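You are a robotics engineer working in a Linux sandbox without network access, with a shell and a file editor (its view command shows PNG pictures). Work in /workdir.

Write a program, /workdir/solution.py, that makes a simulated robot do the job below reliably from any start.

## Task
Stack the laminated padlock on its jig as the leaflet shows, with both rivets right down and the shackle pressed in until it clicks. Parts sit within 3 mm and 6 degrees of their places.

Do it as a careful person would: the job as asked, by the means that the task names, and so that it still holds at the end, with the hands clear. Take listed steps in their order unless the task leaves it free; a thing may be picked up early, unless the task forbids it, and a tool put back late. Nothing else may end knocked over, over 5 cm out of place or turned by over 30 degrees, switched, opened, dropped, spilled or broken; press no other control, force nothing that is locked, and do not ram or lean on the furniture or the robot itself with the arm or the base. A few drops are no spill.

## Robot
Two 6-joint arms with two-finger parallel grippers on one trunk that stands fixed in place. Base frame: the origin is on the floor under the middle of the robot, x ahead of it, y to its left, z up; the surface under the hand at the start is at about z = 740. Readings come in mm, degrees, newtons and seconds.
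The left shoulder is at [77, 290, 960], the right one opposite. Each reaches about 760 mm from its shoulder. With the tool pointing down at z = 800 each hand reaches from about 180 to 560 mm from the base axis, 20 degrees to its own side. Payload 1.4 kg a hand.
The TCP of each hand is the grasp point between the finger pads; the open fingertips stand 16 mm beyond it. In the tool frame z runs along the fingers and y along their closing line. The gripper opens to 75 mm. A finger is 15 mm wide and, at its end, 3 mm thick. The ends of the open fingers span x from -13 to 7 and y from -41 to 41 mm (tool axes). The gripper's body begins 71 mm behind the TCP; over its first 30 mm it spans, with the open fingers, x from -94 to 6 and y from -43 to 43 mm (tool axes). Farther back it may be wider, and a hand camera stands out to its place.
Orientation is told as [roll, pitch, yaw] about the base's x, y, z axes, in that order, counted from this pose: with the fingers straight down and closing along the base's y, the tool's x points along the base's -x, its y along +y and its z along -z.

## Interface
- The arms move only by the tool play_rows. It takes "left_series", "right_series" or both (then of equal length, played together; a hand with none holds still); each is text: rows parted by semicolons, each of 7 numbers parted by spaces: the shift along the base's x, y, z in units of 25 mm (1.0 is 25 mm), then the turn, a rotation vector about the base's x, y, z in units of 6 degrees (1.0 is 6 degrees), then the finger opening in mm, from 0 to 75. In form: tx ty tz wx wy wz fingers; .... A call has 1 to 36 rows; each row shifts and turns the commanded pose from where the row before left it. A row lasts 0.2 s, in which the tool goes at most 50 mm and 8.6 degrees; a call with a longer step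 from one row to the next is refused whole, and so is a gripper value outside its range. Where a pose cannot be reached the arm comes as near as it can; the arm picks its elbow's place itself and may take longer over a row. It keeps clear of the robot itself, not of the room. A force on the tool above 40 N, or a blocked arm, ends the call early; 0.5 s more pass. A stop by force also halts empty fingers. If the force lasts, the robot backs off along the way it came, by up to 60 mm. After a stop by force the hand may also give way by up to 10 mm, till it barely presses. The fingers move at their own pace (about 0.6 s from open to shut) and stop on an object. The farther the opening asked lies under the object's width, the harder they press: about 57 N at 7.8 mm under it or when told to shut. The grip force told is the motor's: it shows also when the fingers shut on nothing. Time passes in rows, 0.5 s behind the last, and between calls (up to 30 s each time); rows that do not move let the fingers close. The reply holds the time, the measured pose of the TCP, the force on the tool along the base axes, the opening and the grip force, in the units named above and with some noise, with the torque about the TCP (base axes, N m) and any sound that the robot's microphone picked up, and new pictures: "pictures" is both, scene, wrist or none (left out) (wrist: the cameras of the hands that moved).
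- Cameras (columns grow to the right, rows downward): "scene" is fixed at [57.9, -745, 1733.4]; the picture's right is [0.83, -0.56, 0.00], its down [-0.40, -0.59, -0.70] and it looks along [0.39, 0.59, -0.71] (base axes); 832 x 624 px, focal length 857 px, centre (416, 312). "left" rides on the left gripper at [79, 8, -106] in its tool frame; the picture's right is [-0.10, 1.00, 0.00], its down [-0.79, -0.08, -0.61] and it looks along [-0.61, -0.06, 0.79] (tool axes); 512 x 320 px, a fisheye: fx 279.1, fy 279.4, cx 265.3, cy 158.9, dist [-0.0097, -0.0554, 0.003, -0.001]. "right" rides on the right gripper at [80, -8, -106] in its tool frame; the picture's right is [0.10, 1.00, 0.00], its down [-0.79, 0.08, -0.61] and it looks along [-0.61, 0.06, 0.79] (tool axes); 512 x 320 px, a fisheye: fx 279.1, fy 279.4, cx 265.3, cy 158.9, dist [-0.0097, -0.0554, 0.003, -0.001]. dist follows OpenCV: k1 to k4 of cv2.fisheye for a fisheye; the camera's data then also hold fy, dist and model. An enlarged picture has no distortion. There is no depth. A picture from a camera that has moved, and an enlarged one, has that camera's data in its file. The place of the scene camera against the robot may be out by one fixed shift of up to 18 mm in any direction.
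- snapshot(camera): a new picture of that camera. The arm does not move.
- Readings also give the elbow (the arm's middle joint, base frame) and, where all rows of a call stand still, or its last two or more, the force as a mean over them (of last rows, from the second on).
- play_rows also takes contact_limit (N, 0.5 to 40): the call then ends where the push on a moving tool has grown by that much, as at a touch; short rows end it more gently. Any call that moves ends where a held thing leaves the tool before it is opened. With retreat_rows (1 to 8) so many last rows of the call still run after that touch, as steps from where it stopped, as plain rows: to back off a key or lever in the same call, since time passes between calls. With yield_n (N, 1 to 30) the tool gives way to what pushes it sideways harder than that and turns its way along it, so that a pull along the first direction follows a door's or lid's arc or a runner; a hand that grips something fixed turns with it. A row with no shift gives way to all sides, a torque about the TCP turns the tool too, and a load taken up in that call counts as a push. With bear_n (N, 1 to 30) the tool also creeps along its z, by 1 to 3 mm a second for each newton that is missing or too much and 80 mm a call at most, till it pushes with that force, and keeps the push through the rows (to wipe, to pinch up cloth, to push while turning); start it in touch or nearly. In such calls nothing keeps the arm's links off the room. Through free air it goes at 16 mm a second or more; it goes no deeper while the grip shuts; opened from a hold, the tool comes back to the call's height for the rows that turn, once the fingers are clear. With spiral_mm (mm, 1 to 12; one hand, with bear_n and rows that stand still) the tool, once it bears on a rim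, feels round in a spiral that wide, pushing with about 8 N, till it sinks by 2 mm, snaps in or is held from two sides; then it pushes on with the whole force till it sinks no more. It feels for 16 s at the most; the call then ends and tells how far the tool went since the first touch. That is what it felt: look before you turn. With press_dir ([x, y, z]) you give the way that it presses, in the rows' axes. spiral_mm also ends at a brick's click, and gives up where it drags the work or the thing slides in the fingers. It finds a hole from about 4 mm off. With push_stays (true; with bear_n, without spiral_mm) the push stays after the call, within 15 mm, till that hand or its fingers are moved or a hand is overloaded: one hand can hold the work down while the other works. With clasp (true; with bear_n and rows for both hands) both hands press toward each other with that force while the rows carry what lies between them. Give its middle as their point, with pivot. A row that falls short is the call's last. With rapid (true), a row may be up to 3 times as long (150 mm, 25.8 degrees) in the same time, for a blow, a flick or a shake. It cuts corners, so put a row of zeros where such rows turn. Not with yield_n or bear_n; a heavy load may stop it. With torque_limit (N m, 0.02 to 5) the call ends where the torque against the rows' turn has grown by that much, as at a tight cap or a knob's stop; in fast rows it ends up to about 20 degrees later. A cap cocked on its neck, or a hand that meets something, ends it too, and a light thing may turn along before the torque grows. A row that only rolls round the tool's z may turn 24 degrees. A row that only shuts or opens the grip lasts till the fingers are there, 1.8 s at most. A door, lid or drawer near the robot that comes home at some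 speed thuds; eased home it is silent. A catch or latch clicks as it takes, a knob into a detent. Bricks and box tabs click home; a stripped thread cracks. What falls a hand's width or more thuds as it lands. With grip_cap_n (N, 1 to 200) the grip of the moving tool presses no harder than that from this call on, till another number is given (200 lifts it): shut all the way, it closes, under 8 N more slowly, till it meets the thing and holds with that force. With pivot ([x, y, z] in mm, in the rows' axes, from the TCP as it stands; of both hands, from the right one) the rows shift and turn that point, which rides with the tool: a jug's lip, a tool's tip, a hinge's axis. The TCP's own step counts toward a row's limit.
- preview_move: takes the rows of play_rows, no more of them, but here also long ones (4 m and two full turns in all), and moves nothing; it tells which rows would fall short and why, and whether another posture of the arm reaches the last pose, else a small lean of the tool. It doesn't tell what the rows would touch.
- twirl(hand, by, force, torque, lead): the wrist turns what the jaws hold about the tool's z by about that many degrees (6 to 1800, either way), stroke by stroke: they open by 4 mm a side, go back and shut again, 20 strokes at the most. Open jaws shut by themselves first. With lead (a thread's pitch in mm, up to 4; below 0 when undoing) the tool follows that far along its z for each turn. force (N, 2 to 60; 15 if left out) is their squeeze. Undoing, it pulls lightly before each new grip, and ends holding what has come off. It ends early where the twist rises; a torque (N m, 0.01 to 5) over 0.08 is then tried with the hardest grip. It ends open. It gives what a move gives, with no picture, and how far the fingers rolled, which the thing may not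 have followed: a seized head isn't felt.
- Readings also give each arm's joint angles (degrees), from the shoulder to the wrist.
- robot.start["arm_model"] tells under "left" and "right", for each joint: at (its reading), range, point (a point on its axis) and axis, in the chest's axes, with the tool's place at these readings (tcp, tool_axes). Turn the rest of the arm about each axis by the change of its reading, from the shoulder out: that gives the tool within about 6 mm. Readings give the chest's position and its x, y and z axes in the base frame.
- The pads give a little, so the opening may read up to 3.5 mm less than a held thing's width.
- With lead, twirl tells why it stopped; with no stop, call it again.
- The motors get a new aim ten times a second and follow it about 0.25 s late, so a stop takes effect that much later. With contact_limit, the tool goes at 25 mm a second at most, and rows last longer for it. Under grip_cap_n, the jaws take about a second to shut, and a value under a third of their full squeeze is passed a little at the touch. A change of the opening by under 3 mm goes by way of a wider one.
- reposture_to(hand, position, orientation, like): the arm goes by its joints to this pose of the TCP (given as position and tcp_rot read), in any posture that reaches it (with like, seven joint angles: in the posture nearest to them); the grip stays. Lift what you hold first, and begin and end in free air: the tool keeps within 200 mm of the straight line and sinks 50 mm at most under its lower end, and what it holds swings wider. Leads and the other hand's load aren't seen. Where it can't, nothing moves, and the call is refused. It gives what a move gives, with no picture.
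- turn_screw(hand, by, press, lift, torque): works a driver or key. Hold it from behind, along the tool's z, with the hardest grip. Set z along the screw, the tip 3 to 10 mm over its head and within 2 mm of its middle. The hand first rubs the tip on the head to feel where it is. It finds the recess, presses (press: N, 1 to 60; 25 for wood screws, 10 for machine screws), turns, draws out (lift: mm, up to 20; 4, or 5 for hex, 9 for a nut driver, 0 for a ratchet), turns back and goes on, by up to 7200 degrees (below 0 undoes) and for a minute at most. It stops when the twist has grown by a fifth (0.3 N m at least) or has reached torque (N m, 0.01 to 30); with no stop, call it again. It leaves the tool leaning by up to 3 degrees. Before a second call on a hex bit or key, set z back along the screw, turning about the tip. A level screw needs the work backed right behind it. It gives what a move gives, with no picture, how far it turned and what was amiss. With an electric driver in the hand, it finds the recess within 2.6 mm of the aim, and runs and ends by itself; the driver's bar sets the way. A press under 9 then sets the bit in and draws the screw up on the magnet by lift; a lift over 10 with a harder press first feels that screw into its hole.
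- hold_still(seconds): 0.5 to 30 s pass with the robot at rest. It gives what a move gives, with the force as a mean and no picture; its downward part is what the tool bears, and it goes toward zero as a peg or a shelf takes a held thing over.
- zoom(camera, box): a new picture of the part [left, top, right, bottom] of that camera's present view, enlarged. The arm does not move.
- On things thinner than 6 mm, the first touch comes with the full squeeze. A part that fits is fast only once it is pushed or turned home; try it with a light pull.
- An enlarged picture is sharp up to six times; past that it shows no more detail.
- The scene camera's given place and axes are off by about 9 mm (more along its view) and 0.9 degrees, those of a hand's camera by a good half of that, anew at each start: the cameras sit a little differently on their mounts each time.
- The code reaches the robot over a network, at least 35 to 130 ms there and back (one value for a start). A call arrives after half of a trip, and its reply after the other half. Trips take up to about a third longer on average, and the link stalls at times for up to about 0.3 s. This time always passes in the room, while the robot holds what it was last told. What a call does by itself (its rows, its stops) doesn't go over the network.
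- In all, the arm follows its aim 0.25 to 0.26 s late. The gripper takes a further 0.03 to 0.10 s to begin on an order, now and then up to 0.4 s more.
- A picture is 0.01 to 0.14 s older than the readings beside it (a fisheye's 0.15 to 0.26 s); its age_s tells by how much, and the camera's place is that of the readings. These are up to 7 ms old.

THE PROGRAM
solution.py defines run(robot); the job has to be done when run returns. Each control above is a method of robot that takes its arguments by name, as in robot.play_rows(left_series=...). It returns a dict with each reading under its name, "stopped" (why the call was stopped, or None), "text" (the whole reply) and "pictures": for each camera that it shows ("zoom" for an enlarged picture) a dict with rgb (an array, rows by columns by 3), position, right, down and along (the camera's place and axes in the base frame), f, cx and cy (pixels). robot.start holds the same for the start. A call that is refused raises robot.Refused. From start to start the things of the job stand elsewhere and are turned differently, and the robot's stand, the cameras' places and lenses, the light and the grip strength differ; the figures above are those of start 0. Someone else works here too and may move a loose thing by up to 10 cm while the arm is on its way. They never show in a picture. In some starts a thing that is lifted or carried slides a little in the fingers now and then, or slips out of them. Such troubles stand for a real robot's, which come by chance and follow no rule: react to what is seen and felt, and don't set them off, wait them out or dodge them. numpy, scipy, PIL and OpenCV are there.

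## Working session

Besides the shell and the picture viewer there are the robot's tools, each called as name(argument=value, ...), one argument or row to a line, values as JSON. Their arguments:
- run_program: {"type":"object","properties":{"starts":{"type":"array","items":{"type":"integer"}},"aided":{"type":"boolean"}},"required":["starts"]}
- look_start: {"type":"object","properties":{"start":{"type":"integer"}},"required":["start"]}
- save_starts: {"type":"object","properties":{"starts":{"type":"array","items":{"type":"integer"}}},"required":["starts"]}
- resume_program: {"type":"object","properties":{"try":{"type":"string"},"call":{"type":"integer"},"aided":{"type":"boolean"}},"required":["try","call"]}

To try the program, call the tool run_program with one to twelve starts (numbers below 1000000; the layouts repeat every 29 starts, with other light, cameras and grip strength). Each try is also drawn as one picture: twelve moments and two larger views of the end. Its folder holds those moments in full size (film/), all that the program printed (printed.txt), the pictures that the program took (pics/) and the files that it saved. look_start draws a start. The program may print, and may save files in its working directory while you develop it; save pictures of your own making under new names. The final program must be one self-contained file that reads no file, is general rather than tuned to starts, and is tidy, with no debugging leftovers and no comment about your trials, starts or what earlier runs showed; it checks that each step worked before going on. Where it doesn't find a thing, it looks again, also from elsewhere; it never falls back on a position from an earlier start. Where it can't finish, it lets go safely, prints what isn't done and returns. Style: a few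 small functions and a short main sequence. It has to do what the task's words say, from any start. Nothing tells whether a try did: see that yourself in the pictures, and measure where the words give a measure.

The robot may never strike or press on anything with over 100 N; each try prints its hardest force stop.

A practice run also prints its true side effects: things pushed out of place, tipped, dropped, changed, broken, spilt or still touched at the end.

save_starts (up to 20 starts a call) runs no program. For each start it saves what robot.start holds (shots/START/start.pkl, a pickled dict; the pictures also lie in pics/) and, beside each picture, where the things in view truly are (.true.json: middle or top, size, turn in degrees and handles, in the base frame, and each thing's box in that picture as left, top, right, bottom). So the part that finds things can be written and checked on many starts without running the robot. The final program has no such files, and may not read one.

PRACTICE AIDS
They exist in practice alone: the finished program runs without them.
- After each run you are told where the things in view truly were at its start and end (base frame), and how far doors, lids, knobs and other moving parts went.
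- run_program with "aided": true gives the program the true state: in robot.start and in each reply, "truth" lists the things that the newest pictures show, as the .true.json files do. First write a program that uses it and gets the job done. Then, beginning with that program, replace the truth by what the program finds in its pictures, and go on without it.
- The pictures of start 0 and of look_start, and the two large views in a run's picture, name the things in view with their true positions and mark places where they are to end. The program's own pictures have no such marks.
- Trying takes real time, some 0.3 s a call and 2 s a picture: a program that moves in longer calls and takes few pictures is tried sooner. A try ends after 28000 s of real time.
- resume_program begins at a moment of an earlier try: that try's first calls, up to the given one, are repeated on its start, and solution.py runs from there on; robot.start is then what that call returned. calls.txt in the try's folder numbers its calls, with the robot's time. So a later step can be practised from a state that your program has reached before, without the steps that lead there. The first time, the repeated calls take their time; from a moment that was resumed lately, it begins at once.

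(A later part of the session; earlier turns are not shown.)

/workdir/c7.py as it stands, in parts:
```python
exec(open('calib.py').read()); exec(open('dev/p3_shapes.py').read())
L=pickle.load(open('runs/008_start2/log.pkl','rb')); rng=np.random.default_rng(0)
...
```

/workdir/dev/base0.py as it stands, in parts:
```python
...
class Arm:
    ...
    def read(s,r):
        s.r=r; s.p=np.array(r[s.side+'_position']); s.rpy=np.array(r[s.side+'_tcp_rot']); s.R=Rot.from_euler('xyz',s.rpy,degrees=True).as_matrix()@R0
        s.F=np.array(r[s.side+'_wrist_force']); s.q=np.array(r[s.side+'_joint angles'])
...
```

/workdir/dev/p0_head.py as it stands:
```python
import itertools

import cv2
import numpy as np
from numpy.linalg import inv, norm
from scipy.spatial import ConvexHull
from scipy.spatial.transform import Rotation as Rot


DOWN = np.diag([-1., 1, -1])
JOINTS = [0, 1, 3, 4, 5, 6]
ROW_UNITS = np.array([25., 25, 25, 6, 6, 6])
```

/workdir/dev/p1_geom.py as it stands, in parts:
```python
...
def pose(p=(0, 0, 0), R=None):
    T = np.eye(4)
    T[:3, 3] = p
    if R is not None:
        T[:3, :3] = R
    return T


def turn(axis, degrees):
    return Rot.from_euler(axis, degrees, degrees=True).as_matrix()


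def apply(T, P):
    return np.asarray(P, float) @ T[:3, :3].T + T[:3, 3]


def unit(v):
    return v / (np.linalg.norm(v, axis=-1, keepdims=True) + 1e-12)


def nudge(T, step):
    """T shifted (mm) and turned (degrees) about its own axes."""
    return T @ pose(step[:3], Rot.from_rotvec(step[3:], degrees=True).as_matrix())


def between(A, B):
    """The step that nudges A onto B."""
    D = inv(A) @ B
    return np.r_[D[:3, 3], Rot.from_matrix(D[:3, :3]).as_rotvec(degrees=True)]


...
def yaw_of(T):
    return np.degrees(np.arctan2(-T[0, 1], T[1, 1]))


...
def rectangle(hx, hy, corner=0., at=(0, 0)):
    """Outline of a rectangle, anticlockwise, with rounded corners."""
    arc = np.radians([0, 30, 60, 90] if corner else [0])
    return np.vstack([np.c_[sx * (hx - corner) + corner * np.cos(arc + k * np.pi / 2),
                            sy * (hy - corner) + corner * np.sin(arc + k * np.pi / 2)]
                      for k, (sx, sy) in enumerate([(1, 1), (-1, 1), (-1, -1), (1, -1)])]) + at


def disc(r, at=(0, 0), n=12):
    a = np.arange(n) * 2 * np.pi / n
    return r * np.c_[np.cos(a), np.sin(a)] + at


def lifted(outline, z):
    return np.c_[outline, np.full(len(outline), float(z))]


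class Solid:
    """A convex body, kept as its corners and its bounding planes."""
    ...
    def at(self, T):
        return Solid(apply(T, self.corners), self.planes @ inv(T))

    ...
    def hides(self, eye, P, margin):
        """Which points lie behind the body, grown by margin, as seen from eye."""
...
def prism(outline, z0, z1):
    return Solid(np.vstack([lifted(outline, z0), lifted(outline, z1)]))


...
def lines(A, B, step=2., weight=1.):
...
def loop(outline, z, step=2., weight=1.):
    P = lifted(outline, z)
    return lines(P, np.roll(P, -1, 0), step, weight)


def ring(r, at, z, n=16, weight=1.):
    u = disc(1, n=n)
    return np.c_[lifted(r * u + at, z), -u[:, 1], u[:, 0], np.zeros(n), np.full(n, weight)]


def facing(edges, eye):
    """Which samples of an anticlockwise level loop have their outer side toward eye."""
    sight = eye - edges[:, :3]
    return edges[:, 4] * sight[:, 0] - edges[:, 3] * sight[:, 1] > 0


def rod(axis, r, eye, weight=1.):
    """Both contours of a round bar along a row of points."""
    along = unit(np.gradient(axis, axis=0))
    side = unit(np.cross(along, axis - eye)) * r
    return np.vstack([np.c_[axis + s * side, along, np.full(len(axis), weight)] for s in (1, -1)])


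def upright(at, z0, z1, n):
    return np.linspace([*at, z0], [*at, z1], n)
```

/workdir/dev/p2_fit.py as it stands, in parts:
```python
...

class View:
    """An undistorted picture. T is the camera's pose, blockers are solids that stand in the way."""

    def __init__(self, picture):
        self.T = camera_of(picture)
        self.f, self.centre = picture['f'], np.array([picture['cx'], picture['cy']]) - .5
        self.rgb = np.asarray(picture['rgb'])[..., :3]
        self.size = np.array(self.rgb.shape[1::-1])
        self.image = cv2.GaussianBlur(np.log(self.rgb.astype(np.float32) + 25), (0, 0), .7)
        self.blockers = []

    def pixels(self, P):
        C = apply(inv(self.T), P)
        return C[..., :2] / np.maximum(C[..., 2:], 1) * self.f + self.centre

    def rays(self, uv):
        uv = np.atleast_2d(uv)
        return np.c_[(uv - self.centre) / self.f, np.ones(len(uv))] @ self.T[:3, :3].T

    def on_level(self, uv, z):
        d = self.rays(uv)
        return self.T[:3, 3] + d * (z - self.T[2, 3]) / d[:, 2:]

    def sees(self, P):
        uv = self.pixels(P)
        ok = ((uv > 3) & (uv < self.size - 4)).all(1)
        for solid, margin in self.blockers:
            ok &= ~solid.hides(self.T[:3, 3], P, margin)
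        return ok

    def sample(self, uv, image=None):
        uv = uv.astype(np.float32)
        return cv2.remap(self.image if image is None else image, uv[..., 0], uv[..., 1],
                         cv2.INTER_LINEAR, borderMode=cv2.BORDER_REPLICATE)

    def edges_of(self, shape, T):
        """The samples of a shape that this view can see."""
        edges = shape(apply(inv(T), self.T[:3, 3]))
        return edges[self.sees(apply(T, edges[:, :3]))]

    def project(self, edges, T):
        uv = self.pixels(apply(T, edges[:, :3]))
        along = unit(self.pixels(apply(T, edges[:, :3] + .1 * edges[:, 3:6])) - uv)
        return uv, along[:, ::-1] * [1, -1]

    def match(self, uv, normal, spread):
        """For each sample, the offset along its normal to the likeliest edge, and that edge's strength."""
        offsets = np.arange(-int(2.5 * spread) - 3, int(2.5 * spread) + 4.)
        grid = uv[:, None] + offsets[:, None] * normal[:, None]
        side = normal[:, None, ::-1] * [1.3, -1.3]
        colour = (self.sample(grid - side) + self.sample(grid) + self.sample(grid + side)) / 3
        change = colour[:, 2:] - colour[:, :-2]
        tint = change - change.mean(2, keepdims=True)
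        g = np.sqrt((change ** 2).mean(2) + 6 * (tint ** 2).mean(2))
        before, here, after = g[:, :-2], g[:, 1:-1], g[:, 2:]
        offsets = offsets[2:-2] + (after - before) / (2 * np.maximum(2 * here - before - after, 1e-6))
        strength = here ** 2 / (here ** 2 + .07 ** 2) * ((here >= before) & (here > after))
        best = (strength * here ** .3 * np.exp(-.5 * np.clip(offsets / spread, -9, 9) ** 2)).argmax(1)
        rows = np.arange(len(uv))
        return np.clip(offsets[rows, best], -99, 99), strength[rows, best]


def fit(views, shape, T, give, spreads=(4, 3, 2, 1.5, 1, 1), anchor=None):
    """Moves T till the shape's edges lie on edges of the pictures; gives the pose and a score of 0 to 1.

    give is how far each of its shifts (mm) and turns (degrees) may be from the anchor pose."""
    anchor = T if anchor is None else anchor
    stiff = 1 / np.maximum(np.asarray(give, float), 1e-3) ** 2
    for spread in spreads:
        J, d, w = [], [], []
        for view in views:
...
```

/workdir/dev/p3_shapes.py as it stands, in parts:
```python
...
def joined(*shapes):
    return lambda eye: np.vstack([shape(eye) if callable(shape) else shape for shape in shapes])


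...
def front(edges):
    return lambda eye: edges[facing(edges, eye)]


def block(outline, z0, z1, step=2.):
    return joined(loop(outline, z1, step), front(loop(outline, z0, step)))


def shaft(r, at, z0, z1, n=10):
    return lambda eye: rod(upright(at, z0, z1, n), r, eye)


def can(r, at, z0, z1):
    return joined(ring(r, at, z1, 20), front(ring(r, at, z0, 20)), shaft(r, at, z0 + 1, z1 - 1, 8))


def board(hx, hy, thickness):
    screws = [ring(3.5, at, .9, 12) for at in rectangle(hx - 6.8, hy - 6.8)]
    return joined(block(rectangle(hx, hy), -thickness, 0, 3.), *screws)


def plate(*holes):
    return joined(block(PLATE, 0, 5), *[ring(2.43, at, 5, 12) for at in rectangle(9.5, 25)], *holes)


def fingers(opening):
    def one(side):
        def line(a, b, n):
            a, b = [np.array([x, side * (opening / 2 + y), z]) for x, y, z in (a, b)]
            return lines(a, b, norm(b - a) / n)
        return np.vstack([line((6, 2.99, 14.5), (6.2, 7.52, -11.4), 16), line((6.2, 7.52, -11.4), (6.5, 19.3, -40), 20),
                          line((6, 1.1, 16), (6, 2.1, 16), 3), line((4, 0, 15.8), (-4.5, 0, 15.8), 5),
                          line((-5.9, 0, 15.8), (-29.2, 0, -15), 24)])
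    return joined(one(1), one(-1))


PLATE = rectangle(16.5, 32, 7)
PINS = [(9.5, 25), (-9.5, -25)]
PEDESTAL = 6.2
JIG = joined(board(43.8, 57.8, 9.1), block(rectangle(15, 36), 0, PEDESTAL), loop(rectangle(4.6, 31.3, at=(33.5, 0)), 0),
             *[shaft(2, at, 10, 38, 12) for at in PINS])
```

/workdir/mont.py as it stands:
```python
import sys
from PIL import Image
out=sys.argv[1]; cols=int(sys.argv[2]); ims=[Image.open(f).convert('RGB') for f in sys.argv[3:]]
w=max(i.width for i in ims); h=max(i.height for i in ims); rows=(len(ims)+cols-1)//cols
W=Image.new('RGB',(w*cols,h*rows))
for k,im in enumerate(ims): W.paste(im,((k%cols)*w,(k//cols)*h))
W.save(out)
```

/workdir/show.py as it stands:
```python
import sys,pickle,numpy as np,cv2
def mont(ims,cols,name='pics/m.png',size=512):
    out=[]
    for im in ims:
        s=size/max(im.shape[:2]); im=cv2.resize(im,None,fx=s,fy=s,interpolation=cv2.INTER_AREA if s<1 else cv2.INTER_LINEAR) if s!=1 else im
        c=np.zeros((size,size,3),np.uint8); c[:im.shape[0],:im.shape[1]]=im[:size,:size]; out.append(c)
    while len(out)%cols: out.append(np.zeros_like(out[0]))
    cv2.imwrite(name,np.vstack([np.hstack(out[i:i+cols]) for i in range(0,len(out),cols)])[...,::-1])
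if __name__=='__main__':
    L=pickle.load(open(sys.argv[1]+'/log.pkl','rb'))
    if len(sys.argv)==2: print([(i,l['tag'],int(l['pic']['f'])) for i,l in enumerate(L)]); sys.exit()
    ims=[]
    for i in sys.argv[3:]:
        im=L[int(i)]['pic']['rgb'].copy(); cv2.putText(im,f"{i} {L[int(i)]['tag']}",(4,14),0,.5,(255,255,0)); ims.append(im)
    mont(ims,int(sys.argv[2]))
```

View /workdir/pics/m.png

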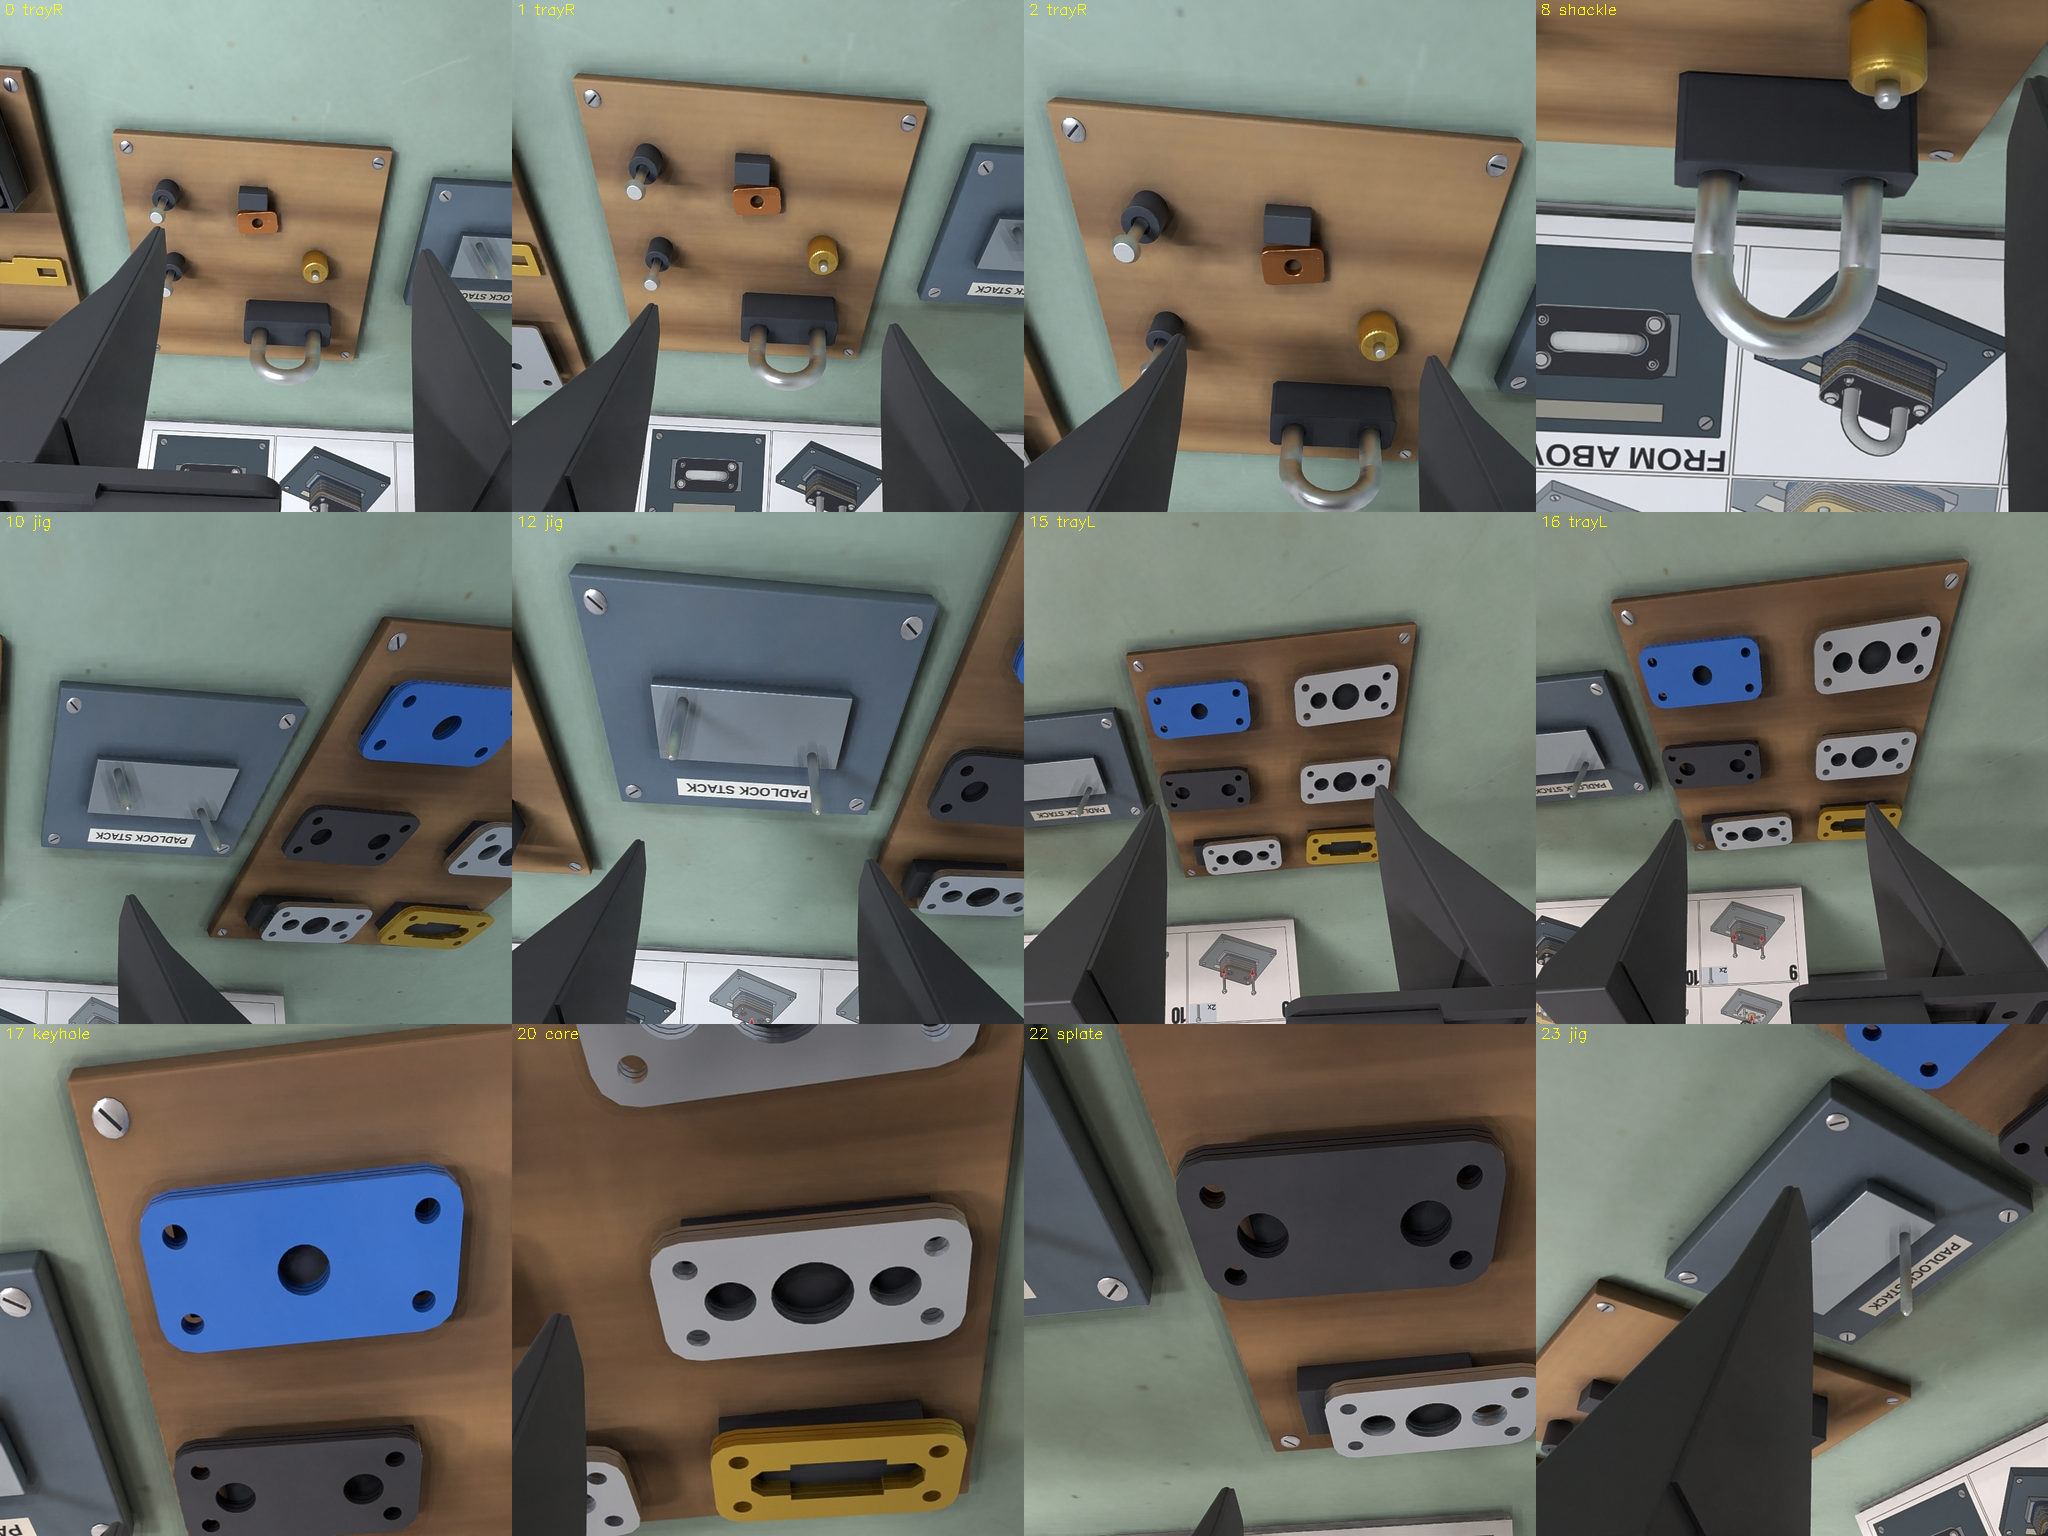

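```bash
cd /workdir && mkdir -p old && cp -r dev old/dev0 && mv an?.py c?.py c?.pkl meas.py mont.py survey.py old/ && python - <<'E'
import re
s=open('dev/p2_fit.py').read()
s=s.replace('''    """An undistorted picture. T is the camera's pose, blockers are solids that stand in the way."""''','''    """An undistorted picture. T is the camera's pose; blockers are the solids in its way, in its own axes."""''')
s=s.replace('''        self.blockers = []

''','''        dx, dy = [vivid(2 * change) for change in np.gradient(self.image, axis=(1, 0))]
        xx, yy, xy = (dx * dx).mean(2), (dy * dy).mean(2), (dx * dy).mean(2)
        self.grain = np.dstack([xx - yy, 2 * xy]) / (xx + yy + .1 ** 2)[..., None]
        self.blockers = []

    def past(self, solids, margin):
        """The same view with more solids in its way."""
        view = copy.copy(self)
        view.blockers = self.blockers + [(solid.at(inv(self.T)), margin) for solid in solids]
        return view

''')
s=s.replace('''    def rays(self, uv):
        uv = np.atleast_2d(uv)
        return np.c_[(uv - self.centre) / self.f, np.ones(len(uv))] @ self.T[:3, :3].T

    def on_level(self, uv, z):
        d = self.rays(uv)
        return self.T[:3, 3] + d * (z - self.T[2, 3]) / d[:, 2:]

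''','')
s=s.replace('''        uv = self.pixels(P)
        ok = ((uv > 3) & (uv < self.size - 4)).all(1)
        for solid, margin in self.blockers:
            ok &= ~solid.hides(self.T[:3, 3], P, margin)
''','''        uv, C = self.pixels(P), apply(inv(self.T), P)
        ok = ((uv > 3) & (uv < self.size - 4)).all(1)
        for solid, margin in self.blockers:
            ok[ok] = ~solid.hides(np.zeros(3), C[ok], margin)
''')
s=s.replace('''        change = colour[:, 2:] - colour[:, :-2]
        tint = change - change.mean(2, keepdims=True)
        g = np.sqrt((change ** 2).mean(2) + 6 * (tint ** 2).mean(2))
''','''        g = np.sqrt((vivid(colour[:, 2:] - colour[:, :-2]) ** 2).mean(2))
''')
s=s.replace('''class View:''','''def vivid(change):
    """A change of colour, with its hue weighted over its brightness."""
    return 2.65 * change - 1.65 * change.mean(-1, keepdims=True)


def peaks(response, count):
    """Flat indices of the highest local maxima of a map."""
    tops = np.flatnonzero(response == cv2.dilate(response, np.ones((5, 5))))
    return tops[np.argsort(-response.flat[tops])[:count]]


class View:''')
s=s.replace('''def fit(views''','''def guesses(view, shape, T, give, count):
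    """Poses about T at which the shape's edges run along the grain of the picture."""
    edges = view.edges_of(shape, T)
    if len(edges) < 10:
        return []
    edges = edges[::len(edges) // 250 + 1]
    uv, normal = view.project(edges, T)
    grain = np.c_[normal[:, 0] ** 2 - normal[:, 1] ** 2, 2 * normal.prod(1)] * edges[:, 6:]
    flow = np.array([100 * (view.pixels(apply(nudge(T, step / 100), edges[:, :3])) - uv).ravel() for step in np.diag(give)])
    modes, sizes, _ = np.linalg.svd(flow, full_matrices=False)
    sizes, found = sizes / len(uv) ** .5, [np.zeros(6)]
    for k, n, keep in ((0, 41, count), (2, 15, 1)):
        grid = np.stack(np.meshgrid(*[np.linspace(-2.6, 2.6, n)] * 2), -1).reshape(-1, 2) @ modes[:, k:k + 2].T
        blurred = cv2.GaussianBlur(view.grain, (0, 0), np.clip(max(2.6 * sizes[k] / n, .4 * sizes[k + 2]), 1, 7))
        starts, found = found, []
        for steps in (start + grid for start in starts):
            response = (view.sample(uv + (steps @ flow).reshape(len(steps), -1, 2), blurred) * grain).sum((1, 2))
            found += list(steps[peaks((response * np.exp(-.02 * (steps ** 2).sum(1))).reshape(n, n), keep)])
    return [nudge(T, step * give) for step in found]


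def fit(views''')
s+='''

def seek(views, shape, T, give, count=3):
    """Like fit, for a shape that may lie farther from T than its edges lie from other edges."""
    starts = [T] + guesses(views[0], shape, T, np.asarray(give, float), count)
    return max((fit(views, shape, start, give, (6, 4, 3, 2, 1.5, 1, 1), T) for start in starts), key=lambda found: found[1])
'''
open('dev/p2_fit.py','w').write(s)
s=open('dev/p0_head.py').read().replace('import itertools','import copy\nimport itertools')
open('dev/p0_head.py','w').write(s)
s=open('dev/p3_shapes.py').read()
s=s[:s.index('def plate(')]
s+='''def fingers(opening):
    def one(side):
        def line(a, b, n):
            a, b = [np.array([x, side * (opening / 2 + y), z]) for x, y, z in (a, b)]
            return lines(a, b, norm(b - a) / n)
        return np.vstack([line((6, 2.99, 14.5), (6.2, 7.52, -11.4), 16), line((6.2, 7.52, -11.4), (6.5, 19.3, -40), 20),
                          line((6, 1.1, 16), (6, 2.1, 16), 3), line((4, 0, 15.8), (-4.5, 0, 15.8), 5),
                          line((-5.9, 0, 15.8), (-29.2, 0, -15), 24)])
    return joined(one(1), one(-1))


def finger_sections(opening, side):
    """Corners of the cuts through a finger, from its tip to the gripper's body."""
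    cuts = [(16, -5.9, 3), (-12, -27, 7.6), (-41, -55, 19.6), (-64, -94, 27)]
    return np.array([[(x, side * (opening / 2 + y), z) for x in (6.2, far) for y in (0, thick)] for z, far, thick in cuts])


def gripper_solids(opening):
    cuts = [finger_sections(opening, side) for side in (1, -1)]
    return [Solid(np.vstack(cut[k:k + 2])) for cut in cuts for k in range(3)] + [prism(rectangle(50, 45, at=(-44, 0)), -101, -64)]


class Thing:
    """Something of known shape and colour. T is its pose once found; its y runs along its long side."""

    def __init__(self, name, shape, solids, outline, top, colour):
        self.name, self.shape, self.solids, self.colour = name, shape, solids, np.log(np.add(colour, 25.))
        self.outline, self.top, self.T = outline, top, None
        self.round = abs(np.diff(np.ptp(outline, axis=0))[0]) < .1

    def bodies(self):
        return [solid.at(self.T) for solid in self.solids]

    def corners(self, T=None):
        return apply(self.T if T is None else T, np.vstack([solid.corners for solid in self.solids]))

    def border(self):
        """Points just inside and just outside its top face."""
        width = np.ptp(self.outline[:, 0])
        rim = loop(self.outline, self.top, width / 4)
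        out = np.cross(rim[:, 3:6], [0, 0, 1]) * np.clip(width / 14, 2, 7)
        return rim[:, :3] - out, rim[:, :3] + out


def board(name, hx, hy, thickness, colour, shapes=(), solids=()):
    outline = rectangle(hx, hy)
    screws = [ring(3.5, at, .9, 12) for at in rectangle(hx - 6.8, hy - 6.8)]
    thing = Thing(name, joined(block(outline, -thickness, 0, 3.), *screws, *shapes),
                  [prism(outline, -thickness, 0), *solids], outline, 0, colour)
    thing.level = TABLE + thickness
    return thing


def make_jig():
    pedestal, pins = rectangle(15, 36), [(9.5, 25), (-9.5, -25)]
    shapes = [block(pedestal, 0, PEDESTAL), loop(rectangle(4.6, 31.3, at=(33.5, 0)), 0), *[shaft(2, at, 10, 38, 12) for at in pins]]
    return board('jig', 43.8, 57.8, 9.1, (85, 100, 115), shapes,
                 [prism(pedestal, 0, PEDESTAL), *[prism(disc(2, at, 6), 0, PIN_TIPS) for at in pins]])


def make_plate_tray():
    risers = [rectangle(10, 23, at=(x, y)) for x in (-64, 0, 64) for y in (-48, 48)]
    return board('plate tray', 97, 89, 6.4, WOOD, [], [prism(riser, 0, RISER) for riser in risers])


def make_parts_tray():
    blocks = [(rectangle(5.2, 8, at=(-49.5, 0)), 0, 9.6), (rectangle(9.9, 28, at=SHACKLE_STAND), 0, 22.1)]
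    return board('parts tray', 80, 75, 6.5, WOOD, [block(*b) for b in blocks] + [can(6.24, at, 0, 14.3) for at in RIVET_STANDS],
                 [prism(*b) for b in blocks] + [prism(disc(6.24, at), 0, 14.3) for at in RIVET_STANDS])


def make_plate(name, colour, *holes):
    outline = rectangle(16.5, 32, 7)
    layers = [front(loop(outline, z, 3., .5)) for z in (5 / 3, 10 / 3)]
    shape = joined(block(outline, 0, 5), *layers, *[ring(2.43, at, 5, 12) for at in rectangle(9.5, 25)], *holes)
    return Thing(name, shape, [prism(outline, 0, 5)], outline, 5, colour)


def make_plates():
    legs = [ring(5.27, (0, y), 5, 20) for y in (-17, 17)]
    half = np.array([(7.5, 12.1), (5.3, 12.1), (5.3, 18), (2.6, 22.3), (-2.6, 22.3), (-5.3, 18), (-5.3, 12.1), (-7.5, 12.1)])
    return [make_plate('keyhole plate', (50, 105, 195), ring(5.33, (0, 0), 5, 20)),
            *[make_plate('core plate', (160, 162, 170), ring(8.45, (0, 0), 5, 28), *legs) for _ in range(3)],
            make_plate('latch plate', (165, 135, 40), loop(np.vstack([half, -half]), 5)),
            make_plate('shackle plate', (55, 54, 58), *legs)]


def make_cylinder():
    top = ring(7.38, (0, 0), 15, 28)
    shape = joined(shaft(7.9, (0, 0), 2, 13), front(ring(7.39, (0, 0), .27, 28)), lambda eye: top[~facing(top, eye)],
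                   ring(2.03, (0, 0), 19.72, 12), shaft(2.48, (0, 0), 16, 19, 3), front(ring(2.48, (0, 0), 15, 12)))
    return Thing('lock cylinder', shape, [prism(disc(7.9), .5, 14.5), prism(disc(2.4, n=8), 14.5, 19.7)], disc(7.9), 15, (185, 140, 35))


def make_bar():
    outline = rectangle(6.94, 11.55, 2.75)
    return Thing('locking bar', joined(block(outline, 0, 4.3, 1.2), ring(3.2, (0, 0), 4.3)), [prism(outline, 0, 4.3)], outline, 4.3, (175, 100, 45))


def make_rivet():
    shape = joined(ring(3.08, (0, 0), 34, 14), front(ring(4.11, (0, 0), 30.62, 18)), shaft(1.92, (0, 0), 3, 28, 16))
    return Thing('rivet', shape, [prism(disc(4.1, n=8), 30.6, 33), prism(disc(1.9, n=8), 0, 30.6)], disc(4.1), 34, STEEL)


def make_shackle():
    bow = np.array([(0, 17 * np.cos(a), 42.9 + 17 * np.sin(a)) for a in np.linspace(0, np.pi, 25)])
    axis = np.vstack([upright((0, 17), 3, 41, 20), bow, upright((0, -17), 41, 3, 20)])
    ball = 4.7 * np.vstack([np.eye(3), -np.eye(3), unit(np.array(list(itertools.product((-1, 1), repeat=3))))])
    knots = np.vstack([(0, 17, 4.7), bow[::6], (0, -17, 4.7)])
    solids = [Solid(np.vstack([a + ball, b + ball])) for a, b in zip(knots, knots[1:])]
    return Thing('shackle', lambda eye: rod(axis, 4.71, eye), solids, rectangle(4.7, 21.7), 60, STEEL)
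'''
s=s[:s.index('def board(hx')]+s[s.index('def fingers('):]
open('dev/p3_shapes.py','w').write(s)
open('dev/p0_head.py','a').write('''
TABLE = 741.5
PEDESTAL, PIN_TIPS, RISER = 6.2, 41.2, 10.
RIVET_STANDS, SHACKLE_STAND = [(-50, -48), (-2, -48)], (36.4, 24.2)
WOOD, STEEL = (150, 112, 76), (170, 172, 178)


''')
E
cat > dev/p5_spot.py <<'E'


def spot(view, thing, levels, middle, reach, give):
    """Poses within reach of middle at which the picture shows the thing lying level, best first, with their scores."""
    inner, outer = thing.border()
    pitch = np.clip(np.ptp(thing.outline[:, 0]) / 14, 1.5, 3)
    n = int(reach / pitch)
    grid = np.stack(np.meshgrid(*[np.arange(-n, n + 1) * pitch] * 2), -1).reshape(-1, 2) + middle[:2]
    shade = view.image - thing.colour
    grey = shade.mean(2)
    like = np.exp(-.5 * ((shade - grey[..., None]) ** 2).sum(2) / .13 ** 2 - .5 * (grey / .45) ** 2)
    found = []
    for level in levels:
        P = lifted(grid, level + thing.top)
        seen = view.sees(P).reshape(2 * n + 1, -1)
        plan = np.float32(np.where(seen, view.sample(view.pixels(P).reshape(2 * n + 1, -1, 2), like), .1))
        yaws = [0] if thing.round else np.arange(-85, 91, 5)
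        maps = []
        for yaw in yaws:
            shifts = [np.round(points @ turn('z', yaw).T / pitch).astype(int) for points in (inner, outer)]
            pad = np.abs(shifts).max()
            padded = np.pad(plan, pad, constant_values=.1)
            inside, outside = [[padded[pad + y:, pad + x:][:2 * n + 1, :2 * n + 1] for x, y, _ in shift] for shift in shifts]
            maps.append(np.mean(inside, 0) - np.mean(outside, 0))
        best, response = np.argmax(maps, 0), np.max(maps, 0)
        for k in peaks(response, 4):
            if response.flat[k] > .4 * response.max():
                T, quality = seek([view], thing.shape, pose([*grid[k], level], turn('z', yaws[best.flat[k]])), give, 2)
                found.append((T, quality, float(response.flat[k])))
    return sorted(found, key=lambda f: -f[1])
E
cat > lib.py <<'E'
import pickle,sys,time,glob
for f in ('p0_head','p1_geom','p2_fit','p3_shapes','p5_spot'): exec(open(f'dev/{f}.py').read())
from show import mont
np.set_printoptions(precision=2,suppress=True,linewidth=200)
exec(open('dev/draw.py').read())
E
cat > dev/draw.py <<'E'
def draw(v,items,txt=''):
    im=np.ascontiguousarray(v.rgb.copy())
    for it in items:
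        shape,T=it[:2]; w=it[2] if len(it)>2 else v
        e=w.edges_of(shape,T)
        if not len(e): continue
        uv,n=w.project(e,T); o,s=w.match(uv,n,1.)
        for p,oo,ss in zip(uv,o,s):
            q=np.round(p).astype(int); im[q[1]:q[1]+1,q[0]-1:q[0]+2]=im[q[1]-1:q[1]+2,q[0]:q[0]+1]=(0,255,0) if ss*np.exp(-.5*(oo/.9)**2)>.3 else (255,0,0)
    for i,t in enumerate(txt.split('\n')): cv2.putText(im,t,(4,14+16*i),0,.5,(255,255,0))
    return im
E
cat > t1.py <<'E'
exec(open('lib.py').read())
ims=[]
for run,i,side in (('008_start2',15,'L'),('008_start2',0,'R'),('011_start10',6,'L'),('011_start10',7,'R'),('011_start11',6,'L'),('011_start11',7,'R')):
    l=pickle.load(open(f'runs/{run}/log.pkl','rb'))[i]; v=View(l['pic']); items=[]
    if 'read' in l and np.shape(l['read'])==(4,4): v=v.past([s.at(l['read']) for s in gripper_solids(75)],4)
    b=make_plate_tray() if side=='L' else make_parts_tray()
    for th in (make_jig(),b):
        t=time.time(); f=spot(v,th,[th.level],[520,50 if side=='L' else -150],220,[6,6,10,3,3,3]); print(run,i,th.name,[(round(q,2),round(r,2)) for _,q,r in f],between(pose(),f[0][0]),round(time.time()-t,1)); th.T=f[0][0]; items.append((th.shape,th.T))
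    level=pose([*b.T[:2,3],b.level],turn('z',yaw_of(b.T))); D=level@inv(b.T); v0=copy.copy(v); v.T=D@v.T
    for th in ([make_plates()[k] for k in (0,1,4,5)] if side=='L' else [make_cylinder(),make_bar()]):
        t=time.time(); f=spot(v,th,[b.level+10,b.level],level[:3,3],130,[3,3,1,.5,.5,6]); print('  ',th.name,[(round(q,2),round(r,2)) for _,q,r in f],between(pose(),f[0][0]),round(time.time()-t,1)); items.append((th.shape,inv(D)@f[0][0]))
    ims.append(draw(v0,items))
mont(ims,3,size=600)
E
python t1.py
```

```text
008_start2 15 jig [(np.float64(0.74), 0.31), (np.float64(0.29), 0.3), (np.float64(0.28), 0.27), (np.float64(0.18), 0.26)] [504.81 -39.29 743.12  -0.92   2.01  -0.12] 0.3
008_start2 15 plate tray [(np.float64(0.81), 0.5), (np.float64(0.51), 0.31), (np.float64(0.5), 0.27), (np.float64(0.33), 0.27)] [523.47 125.63 740.17  -1.     2.41  -0.09] 0.2
   keyhole plate [(np.float64(0.73), 0.48), (np.float64(0.73), 0.3), (np.float64(0.45), 0.49), (np.float64(0.44), 0.32)] [460.43  78.18 757.72   0.01   0.02  -0.14] 0.2
   core plate [(np.float64(0.84), 0.75), (np.float64(0.77), 0.73), (np.float64(0.76), 0.92), (np.float64(0.71), 0.85), (np.float64(0.61), 0.81), (np.float64(0.6), 0.92), (np.float64(0.32), 0.4), (np.float64(0.03), 0.4)] [588.8   91.95 757.53   0.     0.24   1.08] 0.6
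   latch plate [(np.float64(0.72), 0.34), (np.float64(0.71), 0.29), (np.float64(0.66), 0.34), (np.float64(0.36), 0.15), (np.float64(0.35), 0.17), (np.float64(0.35), 0.17), (np.float64(0.33), 0.16), (np.float64(0.32), 0.17)] [588.59 176.67 757.78  -0.02   0.03  -3.03] 0.5
   shackle plate [(np.float64(0.83), 0.41), (np.float64(0.83), 0.72), (np.float64(0.82), 0.42), (np.float64(0.64), 0.66), (np.float64(0.62), 0.41), (np.float64(0.31), 0.39), (np.float64(0.26), 0.45), (np.float64(0.26), 0.42)] [521.    72.2  757.4    0.06   0.09  -1.61] 0.5
008_start2 0 jig [(np.float64(0.35), 0.31), (np.float64(0.3), 0.37), (np.float64(0.24), 0.32), (np.float64(0.17), 0.32)] [ 702.29 -241.49  766.3     3.04    3.36    5.12] 0.4
008_start2 0 parts tray [(np.float64(0.78), 0.57), (np.float64(0.26), 0.33), (np.float64(0.16), 0.35), (np.float64(0.13), 0.32)] [ 526.05 -210.46  737.73   -0.93    0.85    1.34] 0.4
   lock cylinder [(np.float64(0.8), 0.14), (np.float64(0.6), 0.13), (np.float64(0.18), 0.09), (np.float64(0.14), 0.09)] [ 517.62 -172.11  748.27    0.03   -0.01    0.07] 0.2
   locking bar [(np.float64(0.77), 0.33), (np.float64(0.56), 0.32), (np.float64(0.48), 0.15), (np.float64(0.41), 0.3), (np.float64(0.38), 0.18), (np.float64(0.37), 0.28), (np.float64(0.26), 0.13), (np.float64(0.25), 0.18)] [ 492.47 -208.6   747.93   -0.03   -0.02    7.96] 0.4
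011_start10 6 jig [(np.float64(0.78), 0.35), (np.float64(0.78), 0.3), (np.float64(0.16), 0.18), (np.float64(0.16), 0.18)] [510.97 -29.85 742.63   2.95  -0.09   0.24] 0.5
011_start10 6 plate tray [(np.float64(0.77), 0.3), (np.float64(0.63), 0.37), (np.float64(0.53), 0.31), (np.float64(0.12), 0.29)] [528.67 134.35 752.24   2.8   -0.02   0.17] 0.4
   keyhole plate [(np.float64(0.74), 0.11), (np.float64(0.74), 0.07), (np.float64(0.74), 0.08), (np.float64(0.54), 0.13), (np.float64(0.32), 0.05), (np.float64(0.3), 0.05), (np.float64(0.28), 0.05)] [465.8   86.57 757.99   0.01  -0.05  -0.05] 0.6
   core plate [(np.float64(0.76), 0.68), (np.float64(0.75), 0.83), (np.float64(0.75), 0.65), (np.float64(0.73), 0.75), (np.float64(0.69), 0.5), (np.float64(0.69), 0.46), (np.float64(0.37), 0.35), (np.float64(0.36), 0.36)] [600.35  86.9  748.15   0.    -0.03   0.01] 0.7
   latch plate [(np.float64(0.37), 0.04), (np.float64(0.32), 0.05), (np.float64(0.3), 0.05), (np.float64(0.29), 0.04), (np.float64(0.28), 0.05), (np.float64(0.2), 0.04), (np.float64(0.15), 0.04), (np.float64(0.03), 0.03)] [542.17 135.1  757.72   0.04  -0.03  89.45] 0.5
   shackle plate [(np.float64(0.83), 0.75), (np.float64(0.79), 0.74), (np.float64(0.47), 0.32), (np.float64(0.46), 0.33), (np.float64(0.44), 0.32), (np.float64(0.32), 0.32)] [529.22  86.77 757.32   0.01   0.16   0.02] 0.6
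011_start10 7 jig [(np.float64(0.76), 0.43), (np.float64(0.76), 0.37), (np.float64(0.35), 0.3), (np.float64(0.24), 0.28)] [505.07 -48.1  747.3    1.38   2.88  -1.76] 0.5
011_start10 7 parts tray [(np.float64(0.81), 0.59), (np.float64(0.3), 0.32), (np.float64(0.24), 0.34), (np.float64(0.14), 0.33)] [ 520.57 -208.12  738.45    1.75    2.7    -1.61] 0.6
   lock cylinder [(np.float64(0.72), 0.06), (np.float64(0.66), 0.06), (np.float64(0.19), 0.05), (np.float64(0.19), 0.05), (np.float64(0.07), 0.06), (np.float64(0.07), 0.06), (np.float64(0.05), 0.04), (np.float64(0.05), 0.04)] [ 512.24 -168.51  748.21   -0.03   -0.01   -0.2 ] 0.6
   locking bar [(np.float64(0.69), 0.39), (np.float64(0.66), 0.37), (np.float64(0.45), 0.22), (np.float64(0.41), 0.22), (np.float64(0.29), 0.16)] [ 471.21 -206.66  758.01   -0.01   -0.02   -1.67] 0.5
011_start11 6 jig [(np.float64(0.69), 0.21), (np.float64(0.37), 0.12), (np.float64(0.24), 0.12), (np.float64(0.22), 0.14)] [499.34 -43.84 742.63   0.58   1.13  -0.89] 0.6
011_start11 6 plate tray [(np.float64(0.66), 0.35), (np.float64(0.5), 0.26), (np.float64(0.42), 0.26), (np.float64(0.25), 0.23)] [520.73 119.63 743.04   1.58   2.6   -0.84] 0.4
   keyhole plate [(np.float64(0.64), 0.05), (np.float64(0.63), 0.06), (np.float64(0.45), 0.08), (np.float64(0.44), 0.05), (np.float64(0.43), 0.05), (np.float64(0.24), 0.06), (np.float64(0.23), 0.05), (np.float64(0.22), 0.05)] [455.82  65.66 758.47  -0.04  -0.07  -3.53] 0.5
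   core plate [(np.float64(0.67), 0.52), (np.float64(0.65), 0.43), (np.float64(0.61), 0.31), (np.float64(0.6), 0.3), (np.float64(0.6), 0.53), (np.float64(0.58), 0.41), (np.float64(0.32), 0.23), (np.float64(0.3), 0.23)] [460.72 156.79 757.56  -0.06   0.04   3.53] 0.7
   latch plate [(np.float64(0.69), 0.13), (np.float64(0.64), 0.12), (np.float64(0.51), 0.13), (np.float64(0.49), 0.12), (np.float64(0.35), 0.1), (np.float64(0.35), 0.1), (np.float64(0.34), 0.12), (np.float64(0.3), 0.1)] [590.49 157.67 748.05  -0.01  -0.     2.47] 0.3
   shackle plate [(np.float64(0.8), 0.57), (np.float64(0.65), 0.57), (np.float64(0.4), 0.28), (np.float64(0.4), 0.32), (np.float64(0.37), 0.31), (np.float64(0.37), 0.26), (np.float64(0.37), 0.27), (np.float64(0.36), 0.26)] [520.95  72.82 758.05  -0.01  -0.15  -0.57] 0.5
011_start11 7 jig [(np.float64(0.67), 0.33), (np.float64(0.3), 0.19), (np.float64(0.21), 0.17), (np.float64(0.2), 0.17)] [509.99 -37.96 755.26   1.69  -2.1   -1.11] 0.4
011_start11 7 parts tray [(np.float64(0.71), 0.75), (np.float64(0.28), 0.42), (np.float64(0.26), 0.43), (np.float64(0.14), 0.41)] [ 528.14 -197.39  746.13    2.14   -2.39   -0.95] 0.6
   lock cylinder [(np.float64(0.72), 0.07), (np.float64(0.65), 0.06), (np.float64(0.36), 0.05), (np.float64(0.33), 0.05), (np.float64(0.24), 0.08), (np.float64(0.19), 0.04), (np.float64(0.12), 0.06), (np.float64(0.07), 0.06)] [ 517.43 -149.34  748.16   -0.03   -0.01   -0.02] 0.5
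   locking bar [(np.float64(0.68), 0.54), (np.float64(0.63), 0.53), (np.float64(0.55), 0.3), (np.float64(0.5), 0.26), (np.float64(0.49), 0.28), (np.float64(0.4), 0.26)] [ 523.07 -197.21  748.04   -0.     -0.02    3.1 ] 0.5
```

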